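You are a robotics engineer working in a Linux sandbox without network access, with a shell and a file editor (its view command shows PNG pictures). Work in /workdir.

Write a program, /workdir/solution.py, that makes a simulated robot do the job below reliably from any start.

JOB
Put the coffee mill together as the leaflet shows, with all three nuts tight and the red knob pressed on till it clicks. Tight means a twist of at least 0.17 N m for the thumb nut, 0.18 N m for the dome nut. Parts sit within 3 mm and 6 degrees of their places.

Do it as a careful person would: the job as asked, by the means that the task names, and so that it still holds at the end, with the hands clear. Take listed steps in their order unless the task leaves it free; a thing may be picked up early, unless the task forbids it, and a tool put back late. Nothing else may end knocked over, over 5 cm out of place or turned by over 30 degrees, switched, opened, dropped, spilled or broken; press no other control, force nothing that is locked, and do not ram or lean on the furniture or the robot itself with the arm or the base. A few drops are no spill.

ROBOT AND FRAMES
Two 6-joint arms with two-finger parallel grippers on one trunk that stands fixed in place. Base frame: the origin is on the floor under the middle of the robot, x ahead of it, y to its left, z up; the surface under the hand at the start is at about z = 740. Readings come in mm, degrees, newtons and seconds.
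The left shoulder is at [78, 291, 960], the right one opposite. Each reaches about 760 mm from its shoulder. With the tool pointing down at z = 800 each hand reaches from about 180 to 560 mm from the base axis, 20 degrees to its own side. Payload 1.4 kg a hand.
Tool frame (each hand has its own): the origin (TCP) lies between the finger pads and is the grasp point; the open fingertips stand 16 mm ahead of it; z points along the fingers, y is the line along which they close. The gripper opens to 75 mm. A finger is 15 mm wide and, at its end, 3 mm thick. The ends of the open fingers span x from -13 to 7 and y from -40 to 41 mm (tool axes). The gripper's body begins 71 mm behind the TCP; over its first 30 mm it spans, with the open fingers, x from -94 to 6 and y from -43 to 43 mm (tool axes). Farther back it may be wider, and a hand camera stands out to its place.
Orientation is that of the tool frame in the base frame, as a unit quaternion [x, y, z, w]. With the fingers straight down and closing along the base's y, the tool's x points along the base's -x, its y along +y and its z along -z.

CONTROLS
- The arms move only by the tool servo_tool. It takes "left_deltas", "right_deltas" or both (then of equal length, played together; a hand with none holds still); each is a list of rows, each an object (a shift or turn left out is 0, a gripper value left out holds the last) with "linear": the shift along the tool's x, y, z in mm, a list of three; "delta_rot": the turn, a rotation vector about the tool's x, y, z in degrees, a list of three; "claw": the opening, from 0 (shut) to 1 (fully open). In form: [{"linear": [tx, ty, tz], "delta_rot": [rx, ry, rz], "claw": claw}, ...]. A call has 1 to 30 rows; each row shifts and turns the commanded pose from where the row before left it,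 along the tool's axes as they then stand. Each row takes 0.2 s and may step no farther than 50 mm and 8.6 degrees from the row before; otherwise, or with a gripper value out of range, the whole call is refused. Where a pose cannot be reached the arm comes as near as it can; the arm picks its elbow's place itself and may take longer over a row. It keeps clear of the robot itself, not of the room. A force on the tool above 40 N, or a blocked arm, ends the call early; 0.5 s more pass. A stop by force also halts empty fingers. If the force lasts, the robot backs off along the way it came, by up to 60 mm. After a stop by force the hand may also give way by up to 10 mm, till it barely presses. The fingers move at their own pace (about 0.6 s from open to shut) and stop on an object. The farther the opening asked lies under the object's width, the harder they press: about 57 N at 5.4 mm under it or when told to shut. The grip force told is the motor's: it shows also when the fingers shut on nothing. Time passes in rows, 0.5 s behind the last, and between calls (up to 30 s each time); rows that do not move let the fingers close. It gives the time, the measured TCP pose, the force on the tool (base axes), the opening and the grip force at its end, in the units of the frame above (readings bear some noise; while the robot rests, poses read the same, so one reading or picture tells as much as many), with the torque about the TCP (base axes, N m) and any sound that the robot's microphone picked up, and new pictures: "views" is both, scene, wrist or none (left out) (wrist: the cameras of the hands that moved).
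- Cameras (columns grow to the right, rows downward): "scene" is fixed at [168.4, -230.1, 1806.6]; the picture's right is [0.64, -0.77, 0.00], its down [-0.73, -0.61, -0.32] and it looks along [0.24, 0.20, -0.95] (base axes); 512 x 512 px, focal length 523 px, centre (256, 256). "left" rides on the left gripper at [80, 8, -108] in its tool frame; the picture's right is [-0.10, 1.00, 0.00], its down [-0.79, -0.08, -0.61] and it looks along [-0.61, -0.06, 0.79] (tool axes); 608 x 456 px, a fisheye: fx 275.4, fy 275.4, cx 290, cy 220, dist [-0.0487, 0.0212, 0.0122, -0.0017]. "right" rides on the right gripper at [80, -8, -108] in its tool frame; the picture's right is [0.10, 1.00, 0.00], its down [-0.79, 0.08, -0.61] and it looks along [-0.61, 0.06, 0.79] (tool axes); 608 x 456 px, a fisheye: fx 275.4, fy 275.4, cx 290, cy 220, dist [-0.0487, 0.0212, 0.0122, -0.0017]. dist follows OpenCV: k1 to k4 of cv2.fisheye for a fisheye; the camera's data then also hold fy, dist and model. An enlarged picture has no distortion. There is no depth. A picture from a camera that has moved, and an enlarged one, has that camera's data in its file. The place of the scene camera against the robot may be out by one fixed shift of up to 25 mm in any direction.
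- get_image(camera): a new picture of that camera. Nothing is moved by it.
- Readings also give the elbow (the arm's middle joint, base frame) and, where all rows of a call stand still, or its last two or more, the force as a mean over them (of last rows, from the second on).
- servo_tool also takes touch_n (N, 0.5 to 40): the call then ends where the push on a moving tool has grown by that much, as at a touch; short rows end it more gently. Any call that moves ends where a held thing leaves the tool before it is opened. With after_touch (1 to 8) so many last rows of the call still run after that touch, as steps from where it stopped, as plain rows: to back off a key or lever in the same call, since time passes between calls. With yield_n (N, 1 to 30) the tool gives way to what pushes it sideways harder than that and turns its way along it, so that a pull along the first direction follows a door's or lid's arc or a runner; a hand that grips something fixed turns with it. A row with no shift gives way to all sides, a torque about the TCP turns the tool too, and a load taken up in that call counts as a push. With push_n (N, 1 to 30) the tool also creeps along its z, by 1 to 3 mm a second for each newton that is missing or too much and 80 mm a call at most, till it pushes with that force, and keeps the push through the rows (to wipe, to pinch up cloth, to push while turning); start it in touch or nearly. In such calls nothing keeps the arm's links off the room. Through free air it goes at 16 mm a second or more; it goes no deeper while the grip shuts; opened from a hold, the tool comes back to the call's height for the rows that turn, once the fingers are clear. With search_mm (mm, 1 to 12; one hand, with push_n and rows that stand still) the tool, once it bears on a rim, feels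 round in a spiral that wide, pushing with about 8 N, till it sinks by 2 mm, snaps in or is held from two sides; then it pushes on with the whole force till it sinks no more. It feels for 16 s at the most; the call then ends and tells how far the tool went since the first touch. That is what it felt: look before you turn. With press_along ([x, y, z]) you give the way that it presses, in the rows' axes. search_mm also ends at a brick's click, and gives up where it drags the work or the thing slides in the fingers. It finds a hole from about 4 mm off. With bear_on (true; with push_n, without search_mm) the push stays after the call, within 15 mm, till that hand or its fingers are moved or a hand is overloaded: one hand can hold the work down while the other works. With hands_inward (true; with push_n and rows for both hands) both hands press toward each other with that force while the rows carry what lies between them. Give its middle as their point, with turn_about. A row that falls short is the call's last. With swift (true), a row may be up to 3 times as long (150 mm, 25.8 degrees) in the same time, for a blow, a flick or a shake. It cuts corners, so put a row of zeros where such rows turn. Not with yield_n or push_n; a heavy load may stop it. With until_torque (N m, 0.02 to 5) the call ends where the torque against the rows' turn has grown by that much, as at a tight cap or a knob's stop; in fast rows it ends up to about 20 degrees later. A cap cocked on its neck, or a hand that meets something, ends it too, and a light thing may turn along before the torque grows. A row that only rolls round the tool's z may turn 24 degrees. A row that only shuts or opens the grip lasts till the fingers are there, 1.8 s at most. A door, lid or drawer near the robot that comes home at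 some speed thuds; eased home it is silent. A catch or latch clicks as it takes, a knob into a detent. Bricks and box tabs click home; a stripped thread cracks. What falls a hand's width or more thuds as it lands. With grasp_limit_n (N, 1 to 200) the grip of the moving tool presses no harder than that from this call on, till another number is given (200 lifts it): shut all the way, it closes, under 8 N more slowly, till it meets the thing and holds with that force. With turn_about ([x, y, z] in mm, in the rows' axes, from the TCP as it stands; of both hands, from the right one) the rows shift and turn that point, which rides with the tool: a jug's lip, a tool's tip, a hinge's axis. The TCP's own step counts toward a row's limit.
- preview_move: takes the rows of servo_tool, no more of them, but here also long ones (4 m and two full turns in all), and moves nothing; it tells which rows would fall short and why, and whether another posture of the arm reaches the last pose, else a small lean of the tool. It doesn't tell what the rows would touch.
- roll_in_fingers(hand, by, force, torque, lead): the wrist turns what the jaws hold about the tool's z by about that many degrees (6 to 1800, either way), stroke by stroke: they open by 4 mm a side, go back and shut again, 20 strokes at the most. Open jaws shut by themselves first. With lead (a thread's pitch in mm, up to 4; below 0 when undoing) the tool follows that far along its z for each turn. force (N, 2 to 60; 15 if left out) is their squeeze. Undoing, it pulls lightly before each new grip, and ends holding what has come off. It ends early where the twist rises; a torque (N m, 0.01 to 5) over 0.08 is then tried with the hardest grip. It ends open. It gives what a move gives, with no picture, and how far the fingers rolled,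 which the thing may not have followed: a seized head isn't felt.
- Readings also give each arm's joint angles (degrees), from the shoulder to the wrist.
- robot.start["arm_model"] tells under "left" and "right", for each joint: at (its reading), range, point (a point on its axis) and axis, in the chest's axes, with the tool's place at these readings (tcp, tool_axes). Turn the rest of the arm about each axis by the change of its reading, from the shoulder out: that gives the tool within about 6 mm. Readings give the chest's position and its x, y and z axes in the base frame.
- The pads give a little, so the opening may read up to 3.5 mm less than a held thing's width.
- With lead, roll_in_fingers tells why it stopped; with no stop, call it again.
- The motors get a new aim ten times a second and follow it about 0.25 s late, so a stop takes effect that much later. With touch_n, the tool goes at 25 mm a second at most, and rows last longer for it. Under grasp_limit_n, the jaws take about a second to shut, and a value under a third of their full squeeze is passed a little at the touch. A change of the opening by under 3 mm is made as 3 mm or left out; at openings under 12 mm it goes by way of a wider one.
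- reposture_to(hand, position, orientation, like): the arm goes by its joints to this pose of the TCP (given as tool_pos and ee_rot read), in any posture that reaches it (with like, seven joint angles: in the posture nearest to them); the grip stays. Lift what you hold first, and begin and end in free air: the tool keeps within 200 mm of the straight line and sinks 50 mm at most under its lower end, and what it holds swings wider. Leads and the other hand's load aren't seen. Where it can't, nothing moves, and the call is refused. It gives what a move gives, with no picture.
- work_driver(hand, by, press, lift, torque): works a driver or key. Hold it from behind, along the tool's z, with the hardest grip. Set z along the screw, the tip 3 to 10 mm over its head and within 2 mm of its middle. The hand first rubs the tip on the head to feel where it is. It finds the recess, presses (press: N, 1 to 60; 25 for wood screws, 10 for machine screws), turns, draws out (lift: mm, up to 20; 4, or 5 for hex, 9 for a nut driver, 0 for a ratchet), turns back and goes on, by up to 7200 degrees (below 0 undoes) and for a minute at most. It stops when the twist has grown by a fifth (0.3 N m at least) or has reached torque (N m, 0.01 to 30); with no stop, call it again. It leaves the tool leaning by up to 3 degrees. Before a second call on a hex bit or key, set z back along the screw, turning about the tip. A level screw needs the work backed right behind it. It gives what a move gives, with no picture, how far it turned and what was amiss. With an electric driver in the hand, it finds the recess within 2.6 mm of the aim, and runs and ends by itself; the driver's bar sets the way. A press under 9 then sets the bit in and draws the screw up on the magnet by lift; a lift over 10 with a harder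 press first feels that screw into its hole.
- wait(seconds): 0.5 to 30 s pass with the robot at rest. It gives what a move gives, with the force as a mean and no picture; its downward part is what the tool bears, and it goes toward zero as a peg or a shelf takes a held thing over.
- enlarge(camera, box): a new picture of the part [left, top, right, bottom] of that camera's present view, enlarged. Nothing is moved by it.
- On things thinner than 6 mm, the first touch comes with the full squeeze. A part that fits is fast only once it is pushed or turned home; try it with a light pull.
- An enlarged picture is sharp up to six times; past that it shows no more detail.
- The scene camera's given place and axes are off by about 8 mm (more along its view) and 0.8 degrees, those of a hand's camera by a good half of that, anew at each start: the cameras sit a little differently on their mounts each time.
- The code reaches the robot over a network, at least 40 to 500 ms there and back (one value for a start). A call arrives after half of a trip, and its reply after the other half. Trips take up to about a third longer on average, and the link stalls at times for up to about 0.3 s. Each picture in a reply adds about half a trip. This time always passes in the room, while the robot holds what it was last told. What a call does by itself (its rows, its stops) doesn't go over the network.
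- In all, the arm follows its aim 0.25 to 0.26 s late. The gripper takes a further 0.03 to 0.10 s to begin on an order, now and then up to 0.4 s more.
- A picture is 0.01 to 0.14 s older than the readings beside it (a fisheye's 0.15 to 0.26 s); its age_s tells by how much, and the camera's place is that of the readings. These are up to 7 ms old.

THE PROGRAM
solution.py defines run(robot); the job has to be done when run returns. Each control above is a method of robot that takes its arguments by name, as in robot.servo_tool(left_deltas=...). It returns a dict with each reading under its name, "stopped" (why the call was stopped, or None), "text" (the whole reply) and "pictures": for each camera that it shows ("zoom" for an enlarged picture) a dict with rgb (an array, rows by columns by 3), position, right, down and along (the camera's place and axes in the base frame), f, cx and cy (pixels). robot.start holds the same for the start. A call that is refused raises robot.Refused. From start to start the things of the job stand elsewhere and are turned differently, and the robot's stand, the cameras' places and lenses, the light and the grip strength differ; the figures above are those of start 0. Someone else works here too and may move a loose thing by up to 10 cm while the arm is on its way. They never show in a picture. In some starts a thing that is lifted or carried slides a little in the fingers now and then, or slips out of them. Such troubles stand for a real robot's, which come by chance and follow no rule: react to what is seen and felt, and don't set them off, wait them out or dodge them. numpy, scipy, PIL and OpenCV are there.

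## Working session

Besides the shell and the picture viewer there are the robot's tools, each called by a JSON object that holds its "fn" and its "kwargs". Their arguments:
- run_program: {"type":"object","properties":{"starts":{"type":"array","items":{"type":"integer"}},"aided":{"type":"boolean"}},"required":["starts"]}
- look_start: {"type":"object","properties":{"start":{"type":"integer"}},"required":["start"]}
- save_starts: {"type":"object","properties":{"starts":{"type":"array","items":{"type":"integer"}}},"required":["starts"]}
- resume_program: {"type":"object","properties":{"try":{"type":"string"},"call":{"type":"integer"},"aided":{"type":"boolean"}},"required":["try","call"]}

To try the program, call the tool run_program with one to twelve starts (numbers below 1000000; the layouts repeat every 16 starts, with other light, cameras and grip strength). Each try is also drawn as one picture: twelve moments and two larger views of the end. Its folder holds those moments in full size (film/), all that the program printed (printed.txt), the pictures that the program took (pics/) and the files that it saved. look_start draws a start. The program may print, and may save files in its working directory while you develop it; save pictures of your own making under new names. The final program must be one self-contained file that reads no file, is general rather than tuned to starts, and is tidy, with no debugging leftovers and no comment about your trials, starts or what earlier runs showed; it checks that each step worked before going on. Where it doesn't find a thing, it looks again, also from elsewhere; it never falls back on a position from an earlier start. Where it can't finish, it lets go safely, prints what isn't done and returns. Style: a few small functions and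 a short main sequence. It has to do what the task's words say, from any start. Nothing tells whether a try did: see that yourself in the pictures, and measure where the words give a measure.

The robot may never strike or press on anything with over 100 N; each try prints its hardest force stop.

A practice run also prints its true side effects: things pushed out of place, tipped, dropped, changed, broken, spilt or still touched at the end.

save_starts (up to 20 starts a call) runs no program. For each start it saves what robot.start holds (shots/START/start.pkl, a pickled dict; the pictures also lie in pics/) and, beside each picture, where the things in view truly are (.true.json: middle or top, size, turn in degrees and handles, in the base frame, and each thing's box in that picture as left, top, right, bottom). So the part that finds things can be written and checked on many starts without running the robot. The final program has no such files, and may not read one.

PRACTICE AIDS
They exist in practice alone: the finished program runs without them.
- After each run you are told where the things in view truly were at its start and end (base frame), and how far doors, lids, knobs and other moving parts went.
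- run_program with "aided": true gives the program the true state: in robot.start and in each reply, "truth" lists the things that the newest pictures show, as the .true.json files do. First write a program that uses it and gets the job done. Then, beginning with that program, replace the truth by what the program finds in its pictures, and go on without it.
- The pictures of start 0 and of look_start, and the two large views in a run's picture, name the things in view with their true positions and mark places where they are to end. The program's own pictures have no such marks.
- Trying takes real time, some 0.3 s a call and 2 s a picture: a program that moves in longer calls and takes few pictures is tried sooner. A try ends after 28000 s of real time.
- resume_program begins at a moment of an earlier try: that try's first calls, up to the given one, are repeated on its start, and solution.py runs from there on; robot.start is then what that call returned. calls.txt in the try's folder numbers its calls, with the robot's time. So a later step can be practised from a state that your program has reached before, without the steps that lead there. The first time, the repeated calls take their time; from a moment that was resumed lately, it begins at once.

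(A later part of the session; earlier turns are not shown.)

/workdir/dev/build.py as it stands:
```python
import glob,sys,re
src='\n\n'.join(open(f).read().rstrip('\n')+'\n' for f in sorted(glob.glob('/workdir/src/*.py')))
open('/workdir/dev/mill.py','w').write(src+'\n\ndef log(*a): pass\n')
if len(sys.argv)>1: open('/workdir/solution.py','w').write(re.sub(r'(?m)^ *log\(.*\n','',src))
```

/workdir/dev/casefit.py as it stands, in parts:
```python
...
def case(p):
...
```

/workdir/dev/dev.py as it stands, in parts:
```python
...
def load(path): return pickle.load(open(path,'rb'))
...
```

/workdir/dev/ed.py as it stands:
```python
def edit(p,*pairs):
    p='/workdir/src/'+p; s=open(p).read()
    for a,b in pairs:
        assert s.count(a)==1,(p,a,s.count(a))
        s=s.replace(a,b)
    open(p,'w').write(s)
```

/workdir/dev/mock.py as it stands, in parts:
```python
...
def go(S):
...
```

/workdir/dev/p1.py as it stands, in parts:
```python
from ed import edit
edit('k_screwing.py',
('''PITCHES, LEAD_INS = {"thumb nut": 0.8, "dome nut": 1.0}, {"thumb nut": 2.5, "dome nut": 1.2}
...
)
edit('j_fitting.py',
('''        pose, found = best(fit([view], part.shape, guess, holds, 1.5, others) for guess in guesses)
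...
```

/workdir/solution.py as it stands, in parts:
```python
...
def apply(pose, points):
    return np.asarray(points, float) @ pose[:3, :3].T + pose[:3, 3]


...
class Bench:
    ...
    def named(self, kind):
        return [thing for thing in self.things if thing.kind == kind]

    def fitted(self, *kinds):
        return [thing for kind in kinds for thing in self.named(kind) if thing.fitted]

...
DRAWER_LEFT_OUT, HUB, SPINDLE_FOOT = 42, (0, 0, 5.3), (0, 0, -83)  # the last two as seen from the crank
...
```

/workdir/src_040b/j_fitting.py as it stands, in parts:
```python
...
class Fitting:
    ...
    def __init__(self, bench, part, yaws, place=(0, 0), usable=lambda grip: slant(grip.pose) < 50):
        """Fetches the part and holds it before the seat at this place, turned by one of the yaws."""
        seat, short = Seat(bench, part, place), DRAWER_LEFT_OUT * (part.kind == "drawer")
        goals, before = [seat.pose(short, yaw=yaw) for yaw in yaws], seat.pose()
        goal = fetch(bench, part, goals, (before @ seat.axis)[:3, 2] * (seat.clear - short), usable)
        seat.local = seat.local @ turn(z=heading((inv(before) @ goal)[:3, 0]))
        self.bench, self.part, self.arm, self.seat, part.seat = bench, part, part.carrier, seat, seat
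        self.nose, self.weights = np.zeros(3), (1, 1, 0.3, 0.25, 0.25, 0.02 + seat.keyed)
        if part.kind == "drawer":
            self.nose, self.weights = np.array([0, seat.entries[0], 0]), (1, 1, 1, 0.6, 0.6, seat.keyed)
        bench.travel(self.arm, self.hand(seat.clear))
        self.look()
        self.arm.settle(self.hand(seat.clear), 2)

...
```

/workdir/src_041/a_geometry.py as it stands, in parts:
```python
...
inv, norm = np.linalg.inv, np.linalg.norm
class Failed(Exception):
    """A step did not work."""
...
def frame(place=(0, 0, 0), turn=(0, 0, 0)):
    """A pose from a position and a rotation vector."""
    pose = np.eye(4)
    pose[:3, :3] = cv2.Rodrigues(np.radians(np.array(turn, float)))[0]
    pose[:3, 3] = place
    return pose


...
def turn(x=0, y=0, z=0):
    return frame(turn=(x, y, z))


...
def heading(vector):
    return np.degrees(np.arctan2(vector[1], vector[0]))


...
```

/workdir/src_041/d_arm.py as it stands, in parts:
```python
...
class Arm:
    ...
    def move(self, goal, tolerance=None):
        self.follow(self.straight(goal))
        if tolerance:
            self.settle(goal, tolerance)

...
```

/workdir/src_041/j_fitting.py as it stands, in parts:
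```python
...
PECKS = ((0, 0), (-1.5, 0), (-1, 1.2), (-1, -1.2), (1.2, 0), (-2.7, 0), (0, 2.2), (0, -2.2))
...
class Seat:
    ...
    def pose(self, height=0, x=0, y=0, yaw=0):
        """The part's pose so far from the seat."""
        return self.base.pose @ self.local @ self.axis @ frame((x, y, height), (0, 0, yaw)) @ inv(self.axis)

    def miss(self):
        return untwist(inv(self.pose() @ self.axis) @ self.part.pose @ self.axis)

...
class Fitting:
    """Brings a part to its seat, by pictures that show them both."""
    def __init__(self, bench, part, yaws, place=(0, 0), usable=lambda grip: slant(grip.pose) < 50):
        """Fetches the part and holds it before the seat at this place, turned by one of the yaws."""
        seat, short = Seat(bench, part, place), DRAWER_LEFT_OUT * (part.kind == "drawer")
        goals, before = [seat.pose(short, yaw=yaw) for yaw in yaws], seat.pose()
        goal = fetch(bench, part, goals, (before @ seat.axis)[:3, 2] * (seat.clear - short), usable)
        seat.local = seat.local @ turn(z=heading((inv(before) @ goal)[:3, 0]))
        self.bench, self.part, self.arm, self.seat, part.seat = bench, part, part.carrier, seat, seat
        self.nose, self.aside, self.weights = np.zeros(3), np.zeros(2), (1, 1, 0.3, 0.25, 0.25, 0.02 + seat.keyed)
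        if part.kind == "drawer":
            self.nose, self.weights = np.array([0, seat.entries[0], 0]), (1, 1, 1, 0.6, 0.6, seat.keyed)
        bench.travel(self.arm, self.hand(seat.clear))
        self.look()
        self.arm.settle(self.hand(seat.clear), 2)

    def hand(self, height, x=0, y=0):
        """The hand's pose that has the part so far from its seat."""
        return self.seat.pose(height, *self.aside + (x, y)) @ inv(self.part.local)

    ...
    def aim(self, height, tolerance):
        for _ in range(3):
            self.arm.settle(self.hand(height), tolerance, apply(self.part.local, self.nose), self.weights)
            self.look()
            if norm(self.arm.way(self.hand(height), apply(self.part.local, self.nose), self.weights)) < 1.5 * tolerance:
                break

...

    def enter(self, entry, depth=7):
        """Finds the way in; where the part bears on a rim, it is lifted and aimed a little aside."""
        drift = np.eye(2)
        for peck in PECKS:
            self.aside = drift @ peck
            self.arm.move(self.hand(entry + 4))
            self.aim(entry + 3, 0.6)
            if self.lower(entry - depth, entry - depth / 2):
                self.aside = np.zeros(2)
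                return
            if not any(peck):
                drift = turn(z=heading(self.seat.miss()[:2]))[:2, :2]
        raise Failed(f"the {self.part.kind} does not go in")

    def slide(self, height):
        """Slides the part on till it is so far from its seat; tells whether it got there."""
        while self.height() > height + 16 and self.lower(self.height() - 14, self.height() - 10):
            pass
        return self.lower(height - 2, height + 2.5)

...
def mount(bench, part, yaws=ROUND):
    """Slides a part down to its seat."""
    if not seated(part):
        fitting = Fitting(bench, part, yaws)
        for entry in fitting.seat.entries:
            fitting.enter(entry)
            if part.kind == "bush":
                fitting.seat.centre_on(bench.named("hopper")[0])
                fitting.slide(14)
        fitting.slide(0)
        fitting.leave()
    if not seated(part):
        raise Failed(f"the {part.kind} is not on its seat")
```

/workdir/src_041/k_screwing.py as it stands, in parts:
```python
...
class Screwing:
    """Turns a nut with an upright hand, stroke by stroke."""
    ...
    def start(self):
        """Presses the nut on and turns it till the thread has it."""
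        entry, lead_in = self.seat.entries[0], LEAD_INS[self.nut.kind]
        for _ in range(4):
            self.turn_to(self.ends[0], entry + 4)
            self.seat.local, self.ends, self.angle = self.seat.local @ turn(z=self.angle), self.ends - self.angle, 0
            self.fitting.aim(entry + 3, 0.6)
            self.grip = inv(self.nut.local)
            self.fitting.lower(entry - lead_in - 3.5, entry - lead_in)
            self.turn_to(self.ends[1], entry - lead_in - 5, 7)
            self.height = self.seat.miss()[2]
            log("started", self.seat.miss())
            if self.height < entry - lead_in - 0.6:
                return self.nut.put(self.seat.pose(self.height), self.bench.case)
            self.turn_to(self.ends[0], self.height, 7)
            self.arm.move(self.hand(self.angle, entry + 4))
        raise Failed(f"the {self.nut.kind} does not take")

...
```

View /workdir/dev/m.png

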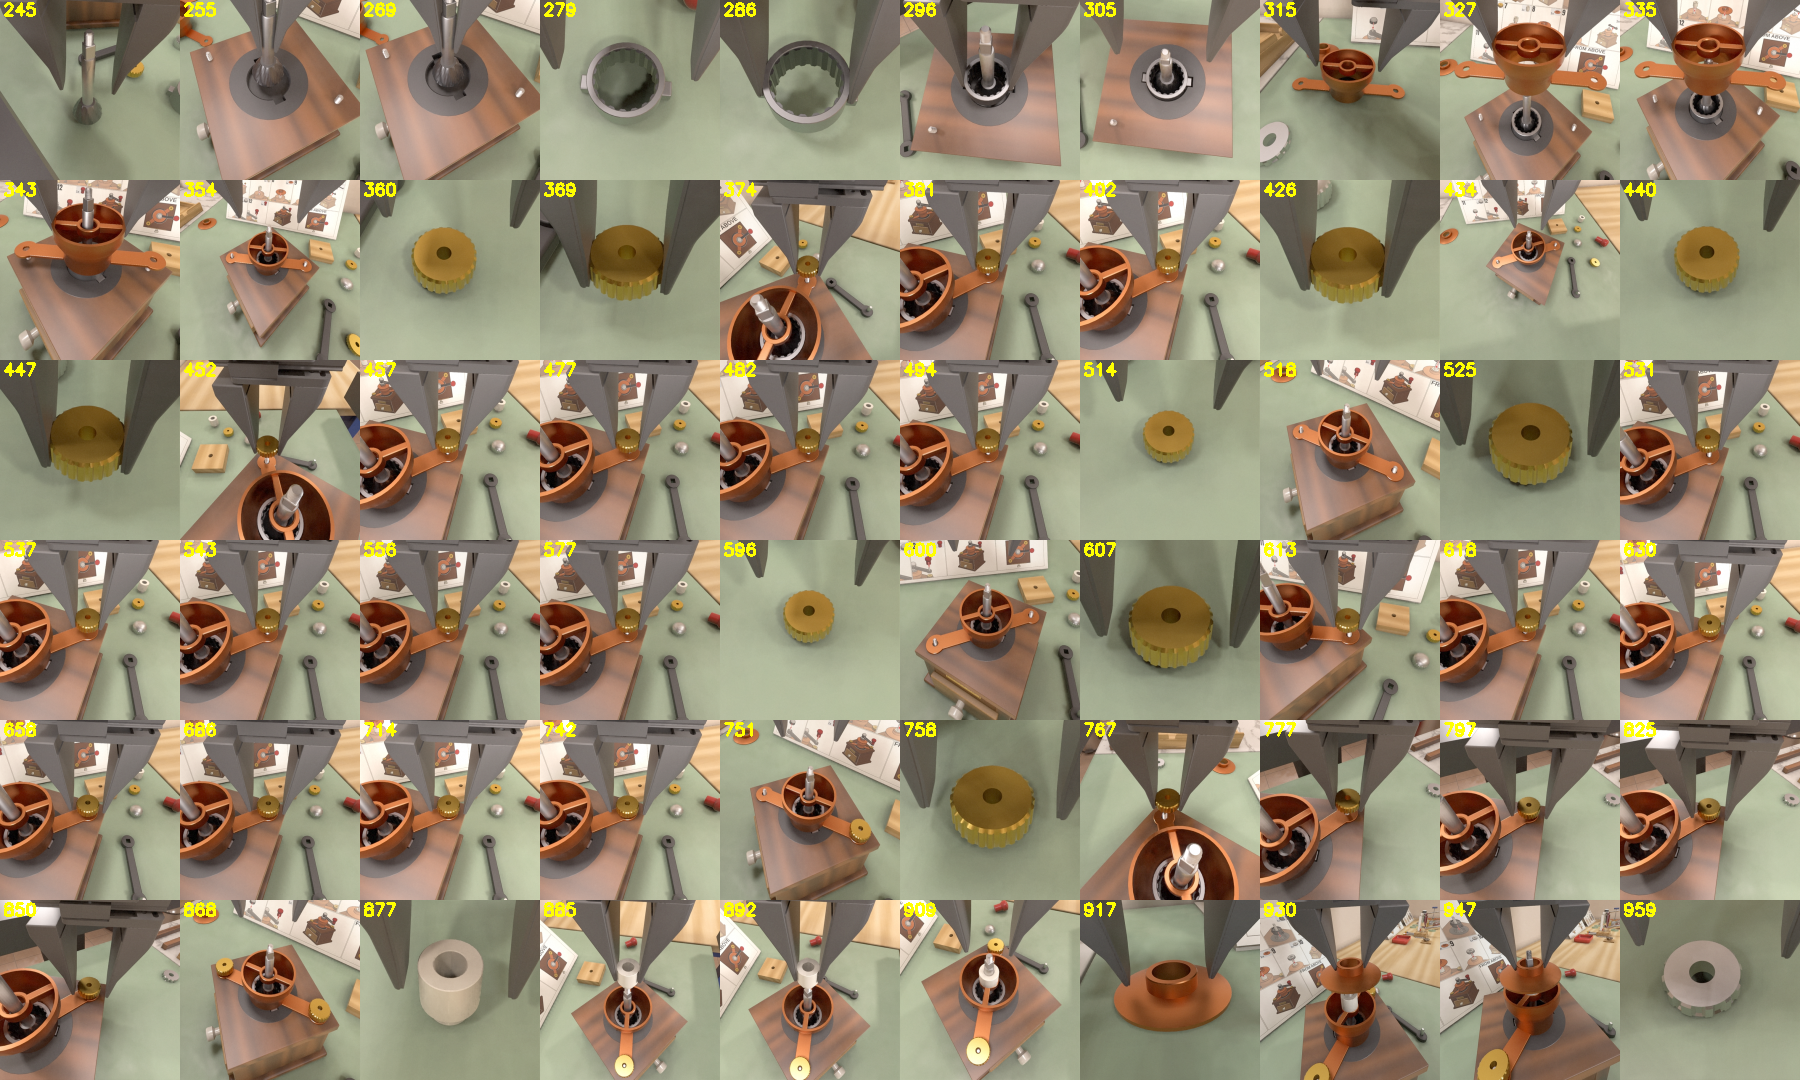

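```bash
cd /workdir/dev; python build.py >/dev/null; cp ../solution_041.py ../solution.py; python - <<'E'
from dev import *
import glob
np.set_printoptions(precision=1,suppress=True)
rows=[]
for run in sorted(glob.glob('/workdir/runs/038_start*')+glob.glob('/workdir/runs/040_start*')):
    if not os.path.exists(run+'/7.pkl'): continue
    B={k:load(f'{run}/{k}.pkl')[1] for k in range(4,13) if os.path.exists(f'{run}/{k}.pkl')}
    first=B[5].fitted('thumb nut')[0].local[:2,3]
    h=lambda k:B[k].named('hopper')[0].local[:2,3]
    c=B[max(B)].named('crank')[0]
    rows.append((int(first[0]>0),run[-2:],'placed',h(4),'before 1st',h(5),'after 1st',h(6),'after 2nd',h(7),'hub',apply(c.local,HUB)[:2] if max(B)==12 else None))
for r in sorted(rows,key=lambda r:r[0]): print(*r)
E
```

```text
0 33 placed [ 0.1 -0.4] before 1st [ 0.4 -0.6] after 1st [0.2 0.1] after 2nd [ 0.3 -0.1] hub [ 0.2 -0.1]
0 43 placed [ 0.4 -0. ] before 1st [0.5 0.7] after 1st [0.5 0.7] after 2nd [0.5 0.5] hub [0.3 0.1]
0 44 placed [0.2 0.5] before 1st [-0.3  0.3] after 1st [-0.5  0.6] after 2nd [-0.3  0.8] hub [0.1 0.1]
0 45 placed [0.4 0.1] before 1st [ 0.4 -0.2] after 1st [ 0.4 -0. ] after 2nd [ 0.4 -0.2] hub [ 0.2 -0.2]
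0 47 placed [-0.5 -0.1] before 1st [-0.8  0.2] after 1st [-0.9  0.1] after 2nd [-0.7 -0. ] hub [-0.  -0.2]
0 49 placed [-0.5  0. ] before 1st [-0.2  0.1] after 1st [-0.6  0.3] after 2nd [-0.5  0.2] hub [-0.3  0.2]
0 60 placed [0.  0.1] before 1st [ 0.5 -0.1] after 1st [0.1 0. ] after 2nd [ 0.2 -0.3] hub [ 0.6 -0.6]
0 63 placed [-0.1 -0.3] before 1st [-0.1 -0.1] after 1st [-0.7 -0. ] after 2nd [-0.7 -0.1] hub [-0.1  0. ]
1 32 placed [-0.2 -0.8] before 1st [ 0.2 -0.8] after 1st [ 0.1 -0.9] after 2nd [ 0.3 -0.2] hub [0.5 0.5]
1 34 placed [-0.1  0.4] before 1st [-0.2  0.5] after 1st [ 0.3 -0.3] after 2nd [0.4 0.3] hub [0.3 0.2]
1 37 placed [-0.1 -0.4] before 1st [-0.1 -0.3] after 1st [-0.2 -0.4] after 2nd [-0.1 -0.3] hub [0.8 0.4]
1 39 placed [0.3 0.7] before 1st [-0.   0.7] after 1st [-0.   0.7] after 2nd [-0.1  0.7] hub [ 0.1 -0.1]
1 40 placed [-0.4 -0.5] before 1st [-0.6 -0.5] after 1st [-0.3 -0.6] after 2nd [-0.2 -0.3] hub [ 0.1 -0. ]
1 41 placed [-0.3 -0.3] before 1st [-0.  -0.2] after 1st [ 0.3 -0.3] after 2nd [-0.2  0. ] hub [ 0.5 -0.4]
1 42 placed [ 0.  -0.3] before 1st [-0.1 -0. ] after 1st [0.5 0. ] after 2nd [0.4 0.1] hub [0. 0.]
1 48 placed [-0.1  0.4] before 1st [-0.1  0.4] after 1st [0.8 0.1] after 2nd [-0.   0.3] hub [1. 0.]
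1 51 placed [-0.4 -0.1] before 1st [-0.5 -0. ] after 1st [ 0.2 -0.6] after 2nd [ 0.1 -0.5] hub [ 0.3 -0.9]
1 52 placed [-0.3 -0.6] before 1st [ 0.  -0.7] after 1st [ 0.1 -0.7] after 2nd [ 0.2 -0.1] hub [0.6 0. ]
1 53 placed [ 0.6 -0.2] before 1st [ 0.8 -0.1] after 1st [ 1.3 -0.2] after 2nd [0.6 0.1] hub None
1 56 placed [ 0.2 -0.4] before 1st [ 0.1 -0.3] after 1st [ 0.2 -0.4] after 2nd [ 0.5 -0.1] hub [ 0.6 -0.1]
1 57 placed [-0.3 -0.3] before 1st [ 0.  -0.1] after 1st [ 0.  -0.3] after 2nd [-0.  -0.2] hub [ 0.7 -0.1]
1 58 placed [0.  0.4] before 1st [-0.1  0.7] after 1st [0.3 0.4] after 2nd [0.4 0.5] hub [0.7 0.2]
1 62 placed [ 0.1 -0.7] before 1st [ 0.1 -0.5] after 1st [ 0.1 -0.6] after 2nd [ 0.4 -0.4] hub [ 0.9 -0.2]
```

```bash
cd /workdir/dev; cat > around.py <<'E'
import glob,os,cv2,numpy as np,sys
def info(s):
    run=f'/workdir/runs/{s}'
    L=[l.split() for l in open(run+'/calls.txt')]
    calls=[int(l[0]) for l in L if l[-1] in('get_image','enlarge')]
    pics=sorted([f for f in glob.glob(run+'/pics/*.png') if not os.path.basename(f).startswith('000')],key=lambda f:int(os.path.basename(f).split('_')[0]))
    return L,list(zip(calls,pics))
if len(sys.argv)==2:
    L,P=info(sys.argv[1]); print(sys.argv[1],[ (l[0],l[1]) for l,m in zip(L,L[1:]) if l[-1]==m[-1]=='reposture_to'])
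else:
    ims=[]
    for a in sys.argv[2:]:
        s,n=a.split(':'); L,P=info(sys.argv[1]+'_start'+s); k=max(i for i,(c,f) in enumerate(P) if c<int(n))
        row=[]
        for c,f in P[k-3:k+3]:
            im=cv2.imread(f)[::-1,::-1]; im=cv2.resize((255*(im/255.)**.7).astype(np.uint8),(300,300),interpolation=cv2.INTER_AREA)
            cv2.putText(im,f'{s}:{c}',(3,18),0,.6,(0,255,255),2); row.append(im)
        ims.append(np.hstack(row))
    cv2.imwrite('m.png',np.vstack(ims))
E
for s in 64 65 67 70 74 76 77; do python around.py 041_start$s; done
```

```text
041_start64 [('144', '382.5'), ('289', '712.3'), ('510', '1206.9')]
041_start65 [('338', '818.0')]
041_start67 [('324', '778.3')]
041_start70 [('702', '1474.0')]
041_start74 [('311', '769.8'), ('1093', '2456.7')]
041_start76 [('319', '748.3'), ('369', '839.9'), ('860', '1790.6')]
041_start77 [('673', '1354.2')]
```

```bash
cd /workdir/dev; python around.py 041 64:510 77:673 74:1093 64:144 64:289; sed -n 498,512p ../runs/041_start64/calls.txt | tr '\n' ';'; echo; sed -n 660,675p ../runs/041_start77/calls.txt | tr '\n' ';'; echo; sed -n 1075,1095p ../runs/041_start74/calls.txt | tr '\n' ';'
```

```text
498 1189.0 s servo_tool;499 1189.0 s enlarge;500 1190.3 s servo_tool;501 1195.8 s servo_tool;502 1196.6 s reposture_to;503 1196.7 s enlarge;504 1198.3 s servo_tool;505 1199.7 s servo_tool;506 1203.4 s servo_tool;507 1204.5 s servo_tool;508 1204.6 s enlarge;509 1206.2 s servo_tool;510 1206.9 s reposture_to;511 1207.7 s reposture_to;512 1208.7 s servo_tool;
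660 1325.8 s enlarge;661 1334.4 s servo_tool;662 1341.1 s servo_tool;663 1341.9 s servo_tool;664 1342.6 s reposture_to;665 1342.7 s enlarge;666 1345.2 s servo_tool;667 1346.4 s servo_tool;668 1347.6 s servo_tool;669 1349.0 s servo_tool;670 1350.2 s servo_tool;671 1351.3 s servo_tool;672 1353.3 s servo_tool;673 1354.2 s reposture_to;674 1354.9 s reposture_to;675 1355.9 s servo_tool;
1075 2432.7 s servo_tool;1076 2433.7 s servo_tool;1077 2434.7 s reposture_to;1078 2434.9 s enlarge;1079 2437.0 s servo_tool;1080 2438.4 s servo_tool;1081 2440.8 s servo_tool;1082 2442.6 s servo_tool;1083 2444.0 s servo_tool;1084 2445.4 s servo_tool;1085 2446.8 s servo_tool;1086 2448.2 s servo_tool;1087 2449.6 s servo_tool;1088 2451.0 s servo_tool;1089 2452.4 s servo_tool;1090 2453.8 s servo_tool;1091 2454.1 s enlarge;1092 2455.7 s servo_tool;1093 2456.7 s reposture_to;1094 2457.7 s reposture_to;1095 2458.9 s servo_tool;
```

View /workdir/dev/m.png

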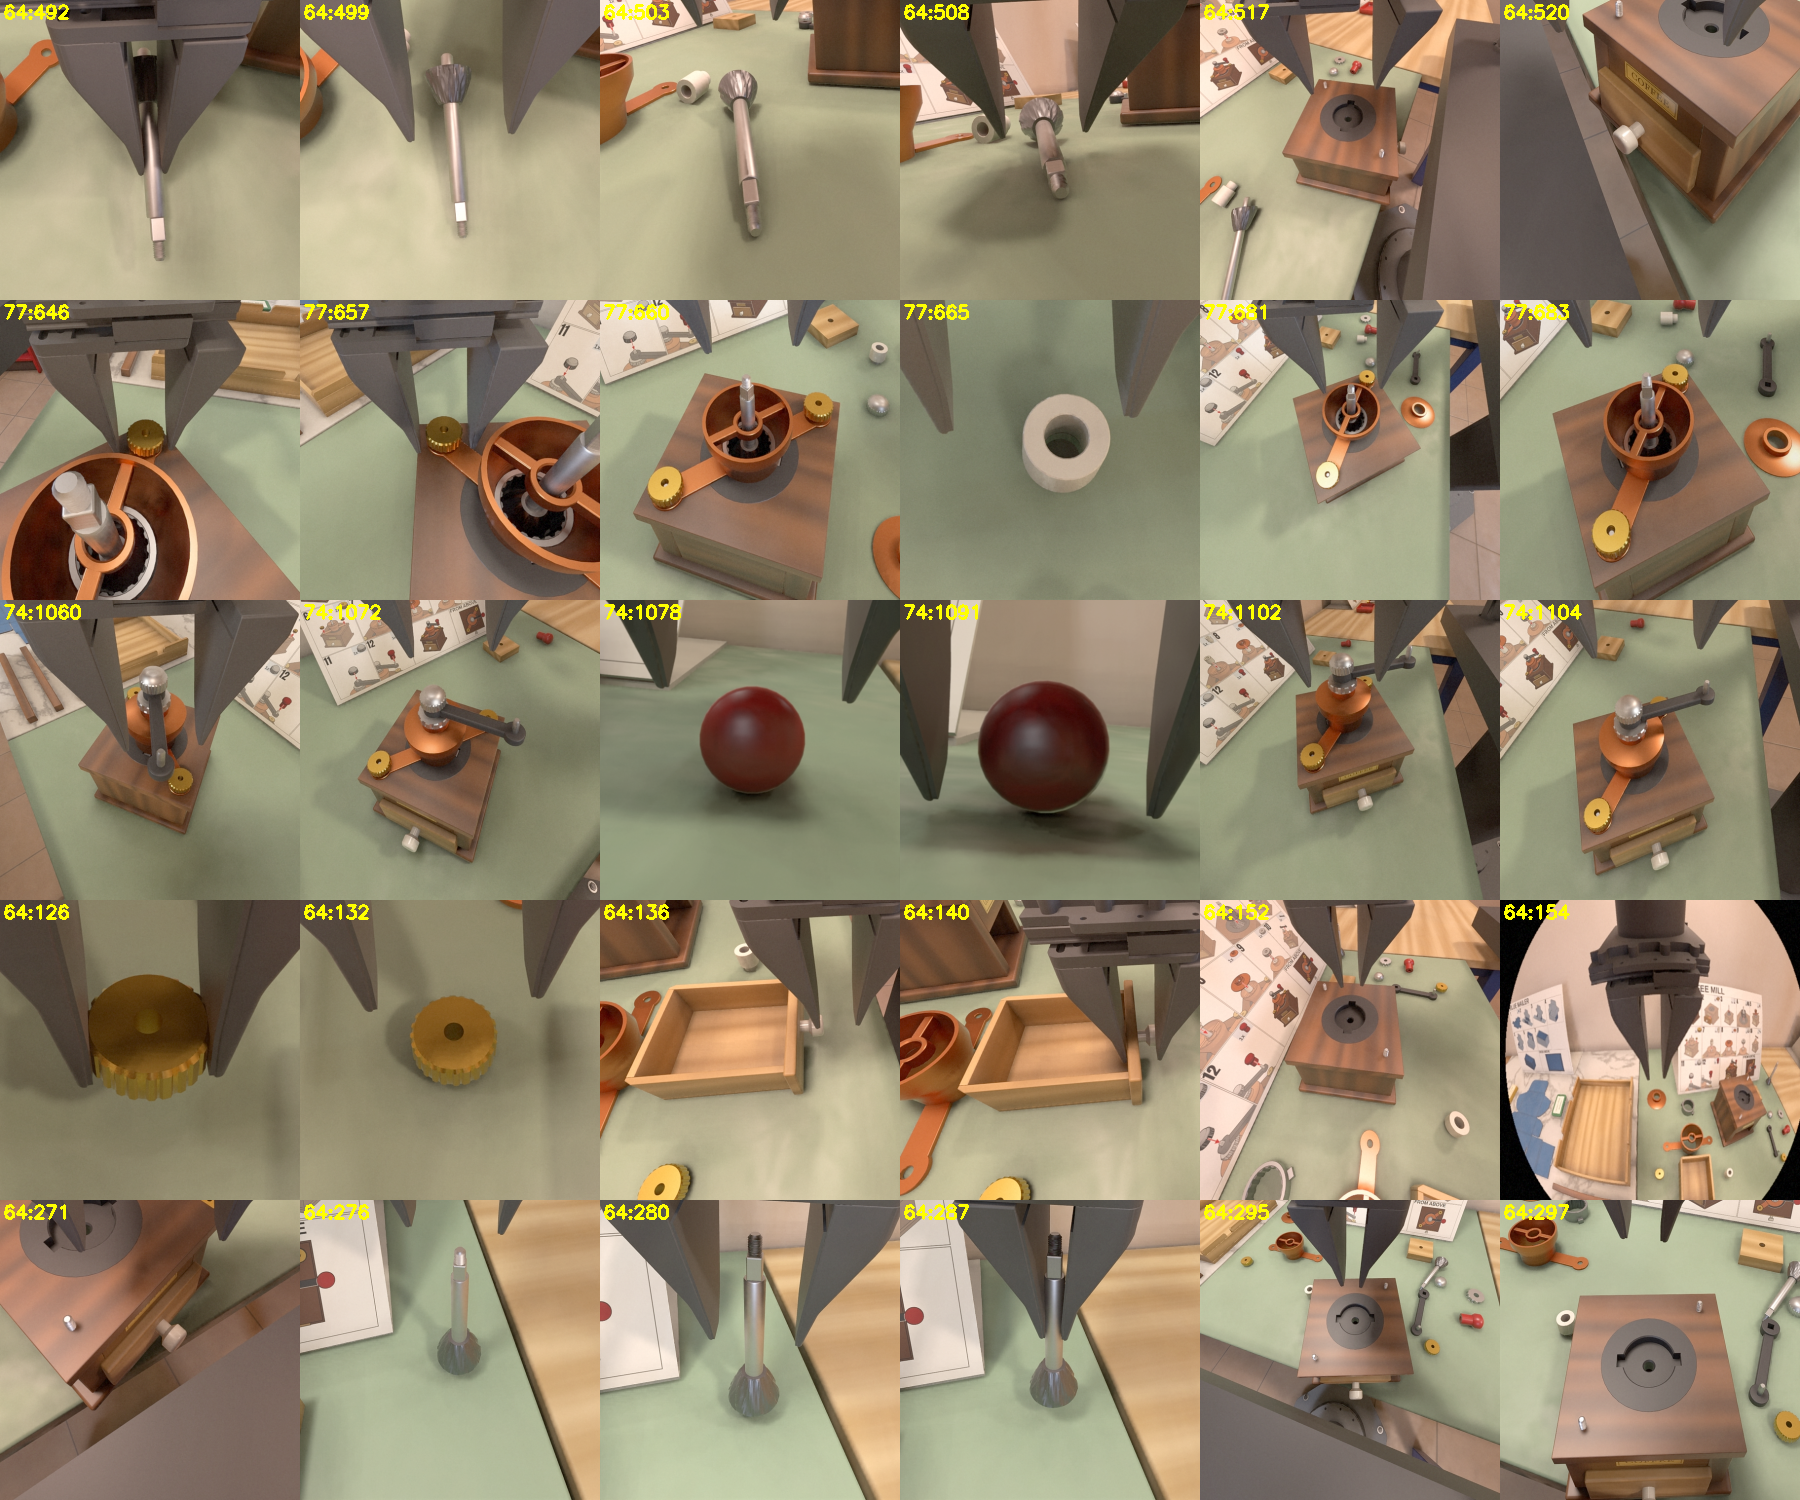

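```bash
cd /workdir/dev; python - <<'E'
L=[l.split() for l in open('/workdir/runs/041_start69/calls.txt')]
s=''
for a,b in zip(L[372:660],L[373:661]):
    d=float(b[1])-float(a[1])
    if b[-1]=='servo_tool': s+=f' {d:.1f}'
    elif b[-1]=='reposture_to': s+=' R'
    else: s+=f'\n[{b[0]}]'
print(s)
E
```

```text
[374] 2.2 1.2 1.2
[378] 1.6 1.2
[381] 1.8 3.2 3.3 3.2 3.6 3.7 1.4 1.4 1.2 1.2
[392] 2.0 3.2 3.2 3.3 3.6 3.6 1.6 1.4 1.2
[402] 2.0 3.2 3.2 3.3 3.6 3.6 1.7 1.3 1.3
[412] 2.0 3.3 3.2 3.2 3.7 3.6 1.4 R 1.0 R 3.0 7.2 0.8
[426] 1.8 1.5 0.7 1.0 2.0
[432] 5.6
[434] 3.3
[436] 5.9 4.8 R
[440] 1.8 2.0
[443] 1.4 1.0 1.6
[447] 7.3 2.2
[450] 1.6
[452] 2.9 1.4
[455] 1.8
[457] 2.0 3.2 3.3 3.2 4.1 3.8 1.4 1.4 1.2
[467] 2.0 3.3 3.2 3.2 3.9 3.8 1.4 1.4 1.2
[477] 1.6 1.2
[480] 1.6
[482] 1.8 3.2 3.3 3.2 3.9 4.0 1.4 1.4 1.2
[492] 1.7
[494] 2.0 3.2 3.2 3.3 3.8 3.8 1.5 R 1.0 R 4.5 7.3 1.9
[508] 1.7 1.4 0.8 1.2 2.0
[514] 5.8
[516] 3.4
[518] 5.8 3.4 R
[522] 1.8 2.0
[525] 1.4 1.0 1.6
[529] 4.5
[531] 1.6
[533] 2.1 1.2 1.2
[537] 1.5 1.2 1.2
[541] 1.6
[543] 2.0 3.3 3.2 3.3 3.8 3.8 1.4 1.4 1.3
[553] 1.7 1.2
[556] 1.8 3.2 3.3 3.2 3.8 3.9 1.4 1.4 1.2 1.2
[567] 1.8 3.2 3.2 3.3 3.8 3.9 1.4 1.3 1.3
[577] 1.9 3.2 3.3 3.2 3.8 3.9 1.3 R 1.0 R 1.6 5.5
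[590] 1.8 1.4 0.8 1.0 2.0
[596] 5.7
[598] 3.2
[600] 6.3 4.9 R
[604] 1.7 2.1
[607] 1.5 1.0 1.5
[611] 4.6
[613] 1.6
[615] 2.3 1.2
[618] 1.5 1.2
[621] 2.1 3.2 3.2 3.4 3.8 1.0 2.7 R
[630] 3.4 1.0 2.6 3.0 1.0 2.6 3.0 0.8 2.6 2.8 1.2 2.6 R
[644] 3.5 0.8 2.6 3.1 0.9 2.6 2.9 1.0 2.6 2.6 0.8 2.8 R
[658] 3.5 1.0 2.6
```

```bash
cd /workdir/dev; python - <<'E'
from ed import edit
edit('j_fitting.py',
('''        self.nose, self.aside, self.weights = np.zeros(3), np.zeros(2), (1, 1, 0.3, 0.25, 0.25, 0.02 + seat.keyed)
''','''        self.nose, self.weights = np.zeros(3), (1, 1, 0.3, 0.25, 0.25, 0.02 + seat.keyed)
        self.aside, self.drift = np.zeros(2), 0
'''),
('''    def enter(self, entry, depth=7):
        """Finds the way in; where the part bears on a rim, it is lifted and aimed a little aside."""
        drift = np.eye(2)
        for peck in PECKS:
            self.aside = drift @ peck
            self.arm.move(self.hand(entry + 4))
            self.aim(entry + 3, 0.6)
            if self.lower(entry - depth, entry - depth / 2):
                self.aside = np.zeros(2)
                return
            if not any(peck):
                drift = turn(z=heading(self.seat.miss()[:2]))[:2, :2]
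        raise Failed(f"the {self.part.kind} does not go in")
''','''    def peck(self, offset, entry, depth, enough):
        """Aims the part over an entry, so far aside, and lowers it; tells whether it got far enough in."""
        self.aside = turn(z=self.drift)[:2, :2] @ offset
        self.arm.move(self.hand(entry + 4))
        self.aim(entry + 3, 0.6)
        entered = self.lower(entry - depth, entry - enough)
        self.aside = np.zeros(2)
        if not any(offset):
            self.drift = heading(self.seat.miss()[:2])
        return entered

    def enter(self, entry, depth=7):
        if not any(self.peck(offset, entry, depth, depth / 2) for offset in PECKS):
            raise Failed(f"the {self.part.kind} does not go in")
'''),
('''        fitting.slide(0)
        fitting.leave()
''','''        fitting.slide(0)
        if part.kind == "hopper":  # takes up its play against the way that the crank's weight will lean the spindle
            fitting.arm.move(frame(-3 * bench.case.pose[:3, 0]) @ fitting.hand(-1))
        fitting.leave()
'''))
edit('k_screwing.py',
('''        for _ in range(4):
            self.turn_to(self.ends[0], entry + 4)
''','''        for offset in PECKS:
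            self.turn_to(self.ends[0], entry + 4)
'''),
('''            self.fitting.aim(entry + 3, 0.6)
            self.grip = inv(self.nut.local)
            self.fitting.lower(entry - lead_in - 3.5, entry - lead_in)
''','''            self.fitting.peck(offset, entry, lead_in + 3.5, lead_in)
            self.grip = inv(self.nut.local)
'''))
E
python build.py; sed -n '/def start/,/does not take/p' ../src/k_screwing.py
cat > mock2.py <<'E'
# makes the first tries miss, to run through the retries
import mock
from mock import *
low=Fitting.lower; n={}
def lower(s,h,e,*a):
    r=low(s,h,e,*a); k=(id(s),h); n[k]=n.get(k,0)+1
    if s.part.kind in('lid','hopper') and h>3 and n[k]<4: print('  miss',s.part.kind,s.aside.round(1),s.seat.miss()[:3].round(1)); return False
    return r
Fitting.lower=lower
tt=Screwing.turn_to
def turn_to(s,angle,height,pace=15,**o):
    if pace==7 and height<3 and n.setdefault(id(s),0)<2: n[id(s)]+=1; height=9; print('  nut miss',s.nut.kind,s.seat.miss()[:3].round(1))
    tt(s,angle,height,pace,**o)
Screwing.turn_to=turn_to
lv=Fitting.leave
def leave(s):
    if s.part.kind=='hopper': print('  hopper in case',(inv(s.bench.case.pose)@s.part.pose)[:3,3].round(1))
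    lv(s)
Fitting.leave=leave
go(int(sys.argv[1]))
E
(python mock2.py 5 c > m5.txt 2>&1 &); python mock2.py 11 c; sleep 10; cat m5.txt
```

```text
    def start(self):
        """Presses the nut on and turns it till the thread has it."""
        entry, lead_in = self.seat.entries[0], LEAD_INS[self.nut.kind]
        for offset in PECKS:
            self.turn_to(self.ends[0], entry + 4)
            self.seat.local, self.ends, self.angle = self.seat.local @ turn(z=self.angle), self.ends - self.angle, 0
            self.fitting.peck(offset, entry, lead_in + 3.5, lead_in)
            self.grip = inv(self.nut.local)
            self.turn_to(self.ends[1], entry - lead_in - 5, 7)
            self.height = self.seat.miss()[2]
            log("started", self.seat.miss())
            if self.height < entry - lead_in - 0.6:
                return self.nut.put(self.seat.pose(self.height), self.bench.case)
            self.turn_to(self.ends[0], self.height, 7)
            self.arm.move(self.hand(self.angle, entry + 4))
        raise Failed(f"the {self.nut.kind} does not take")
  miss hopper [0. 0.] [-0.1  0.2 52.8]
  miss hopper [ 0.4 -1.5] [ 0.3 -1.2 52.8]
  miss hopper [-0.9 -1.3] [-0.8 -1.4 53.2]
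  miss hopper [0. 0.] [0.2 0.  5.5]
  miss hopper [-1.5 -0.1] [-1.3 -0.3  5.5]
  miss hopper [-1.1  1.1] [-0.9  1.2  5.5]
  hopper in case [ -2.5  -0.5 100.2]
  nut miss thumb nut [ 0.1 -0.7  4. ]
  nut miss thumb nut [0.  1.1 4. ]
  nut miss thumb nut [-0.6 -0.6  4. ]
  nut miss thumb nut [0.5 0.5 4. ]
  miss lid [0. 0.] [0.1 0.2 7.4]
  miss lid [-0.8 -1.3] [-0.7 -0.5  7.6]
  miss lid [-1.5 -0.3] [-1.5 -0.1  7.4]
11 STAND[272   5]70['thumb nut'] carry:thumb nut/r16>16@[ 395 -263] skim/r0x1 STAND[273   5]70=[] carry:drawer/l16>16@[ 386 -119] route21!0.20 drawe/r8 push/r4^-90 STAND[273   5]70=[] spind/l8 ring /l16 hoppe/l8 carry:thumb nut/r0>0@[395 -93] thumb/l0 <105> thumb/r0 <160> bush/r0 lid/l0 colla/r0 crank/r0 hold0.36 crank48 fork6^-1 carry:dome nut/r24>24@[327 142] route18!0.09 route27!0.30 dome /l0 fork86^72 <230> crank161 fork35^-34 carry:knob/r8>8@[315 151] route2!0.02 carry:knob/l24>54@[315 152] route2!0.03 knob/l0 | sim 1184 cpu 170
  miss hopper [0. 0.] [-0.3  0.  53.5]
  miss hopper [ 1.5 -0.1] [ 1.4 -0.1 53.3]
  miss hopper [ 0.9 -1.3] [ 1.  -1.2 53.3]
  miss hopper [0. 0.] [0.2 0.2 5.5]
  miss hopper [-1.2 -0.9] [-1.  -0.7  5.5]
  miss hopper [-1.5  0.4] [-1.2  0.6  5.5]
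  hopper in case [ -2.4   1.  100.2]
  nut miss thumb nut [-0.3  0.6  4. ]
  nut miss thumb nut [ 0.4 -0.7  4. ]
  nut miss thumb nut [-0.7  0.1  3.9]
  nut miss thumb nut [ 0.7 -0.1  3.9]
  miss lid [0. 0.] [-0.1  1.2  6.6]
  miss lid [ 0.1 -1.5] [ 0.  -0.3  6.6]
  miss lid [-1.1 -1.1] [-1.2 -0.4  6.6]
  nut miss dome nut [-0.5  0.1  4.3]
  nut miss dome nut [ 1.3 -0.5  3.9]
5 STAND[ 369 -107]-114['ring burr'] carry:ring burr/l0>0@[342 145] skim/r0x1 STAND[ 370 -108]-114=[] carry:drawer/r0>0@[265  82] drawe/r16 push/r12^-180 STAND[ 370 -108]-114=[] spind/r0 ring /r16 hoppe/r16 thumb/r0 <90> thumb/r0 <100> bush/r0 lid/l24 colla/r16 crank/r0 hold0.51 crank-48 fork6^-2 dome /r0 route40!0.40 fork86^18 <230> crank109 fork6^-5 carry:knob/r24>54@[ 385 -395] knob/r0 | sim 1007 cpu 170
```

```bash
cd /workdir && ls && cp solution.py /tmp/solution_before.py && cmp solution.py solution_041.py && python dev/build.py x && wc -l solution.py && awk 'length>120' solution.py | wc -l && diff solution_041.py solution.py; python -m pyflakes solution.py 2>&1 | head
```

```text
dev
pics
runs
shots
solution.py
solution_041.py
src
src_030
src_034
src_036
src_038
src_039pre
src_040
src_040b
src_041
src_bak1
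start0
2586 solution.py
0
1813c1813,1814
<         self.nose, self.aside, self.weights = np.zeros(3), np.zeros(2), (1, 1, 0.3, 0.25, 0.25, 0.02 + seat.keyed)
---
>         self.nose, self.weights = np.zeros(3), (1, 1, 0.3, 0.25, 0.25, 0.02 + seat.keyed)
>         self.aside, self.drift = np.zeros(2), 0
1850a1852,1862
>     def peck(self, offset, entry, depth, enough):
>         """Aims the part over an entry, so far aside, and lowers it; tells whether it got far enough in."""
>         self.aside = turn(z=self.drift)[:2, :2] @ offset
>         self.arm.move(self.hand(entry + 4))
>         self.aim(entry + 3, 0.6)
>         entered = self.lower(entry - depth, entry - enough)
>         self.aside = np.zeros(2)
>         if not any(offset):
>             self.drift = heading(self.seat.miss()[:2])
>         return entered
> 
1852,1863c1864,1865
<         """Finds the way in; where the part bears on a rim, it is lifted and aimed a little aside."""
<         drift = np.eye(2)
<         for peck in PECKS:
<             self.aside = drift @ peck
<             self.arm.move(self.hand(entry + 4))
<             self.aim(entry + 3, 0.6)
<             if self.lower(entry - depth, entry - depth / 2):
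<                 self.aside = np.zeros(2)
<                 return
<             if not any(peck):
<                 drift = turn(z=heading(self.seat.miss()[:2]))[:2, :2]
<         raise Failed(f"the {self.part.kind} does not go in")
---
>         if not any(self.peck(offset, entry, depth, depth / 2) for offset in PECKS):
>             raise Failed(f"the {self.part.kind} does not go in")
1892a1895,1896
>         if part.kind == "hopper":  # takes up its play against the way that the crank's weight will lean the spindle
>             fitting.arm.move(frame(-3 * bench.case.pose[:3, 0]) @ fitting.hand(-1))
2006c2010
<         for _ in range(4):
---
>         for offset in PECKS:
2009c2013
<             self.fitting.aim(entry + 3, 0.6)
---
>             self.fitting.peck(offset, entry, lead_in + 3.5, lead_in)
2011d2014
<             self.fitting.lower(entry - lead_in - 3.5, entry - lead_in)
python3.13: No module named pyflakes
```

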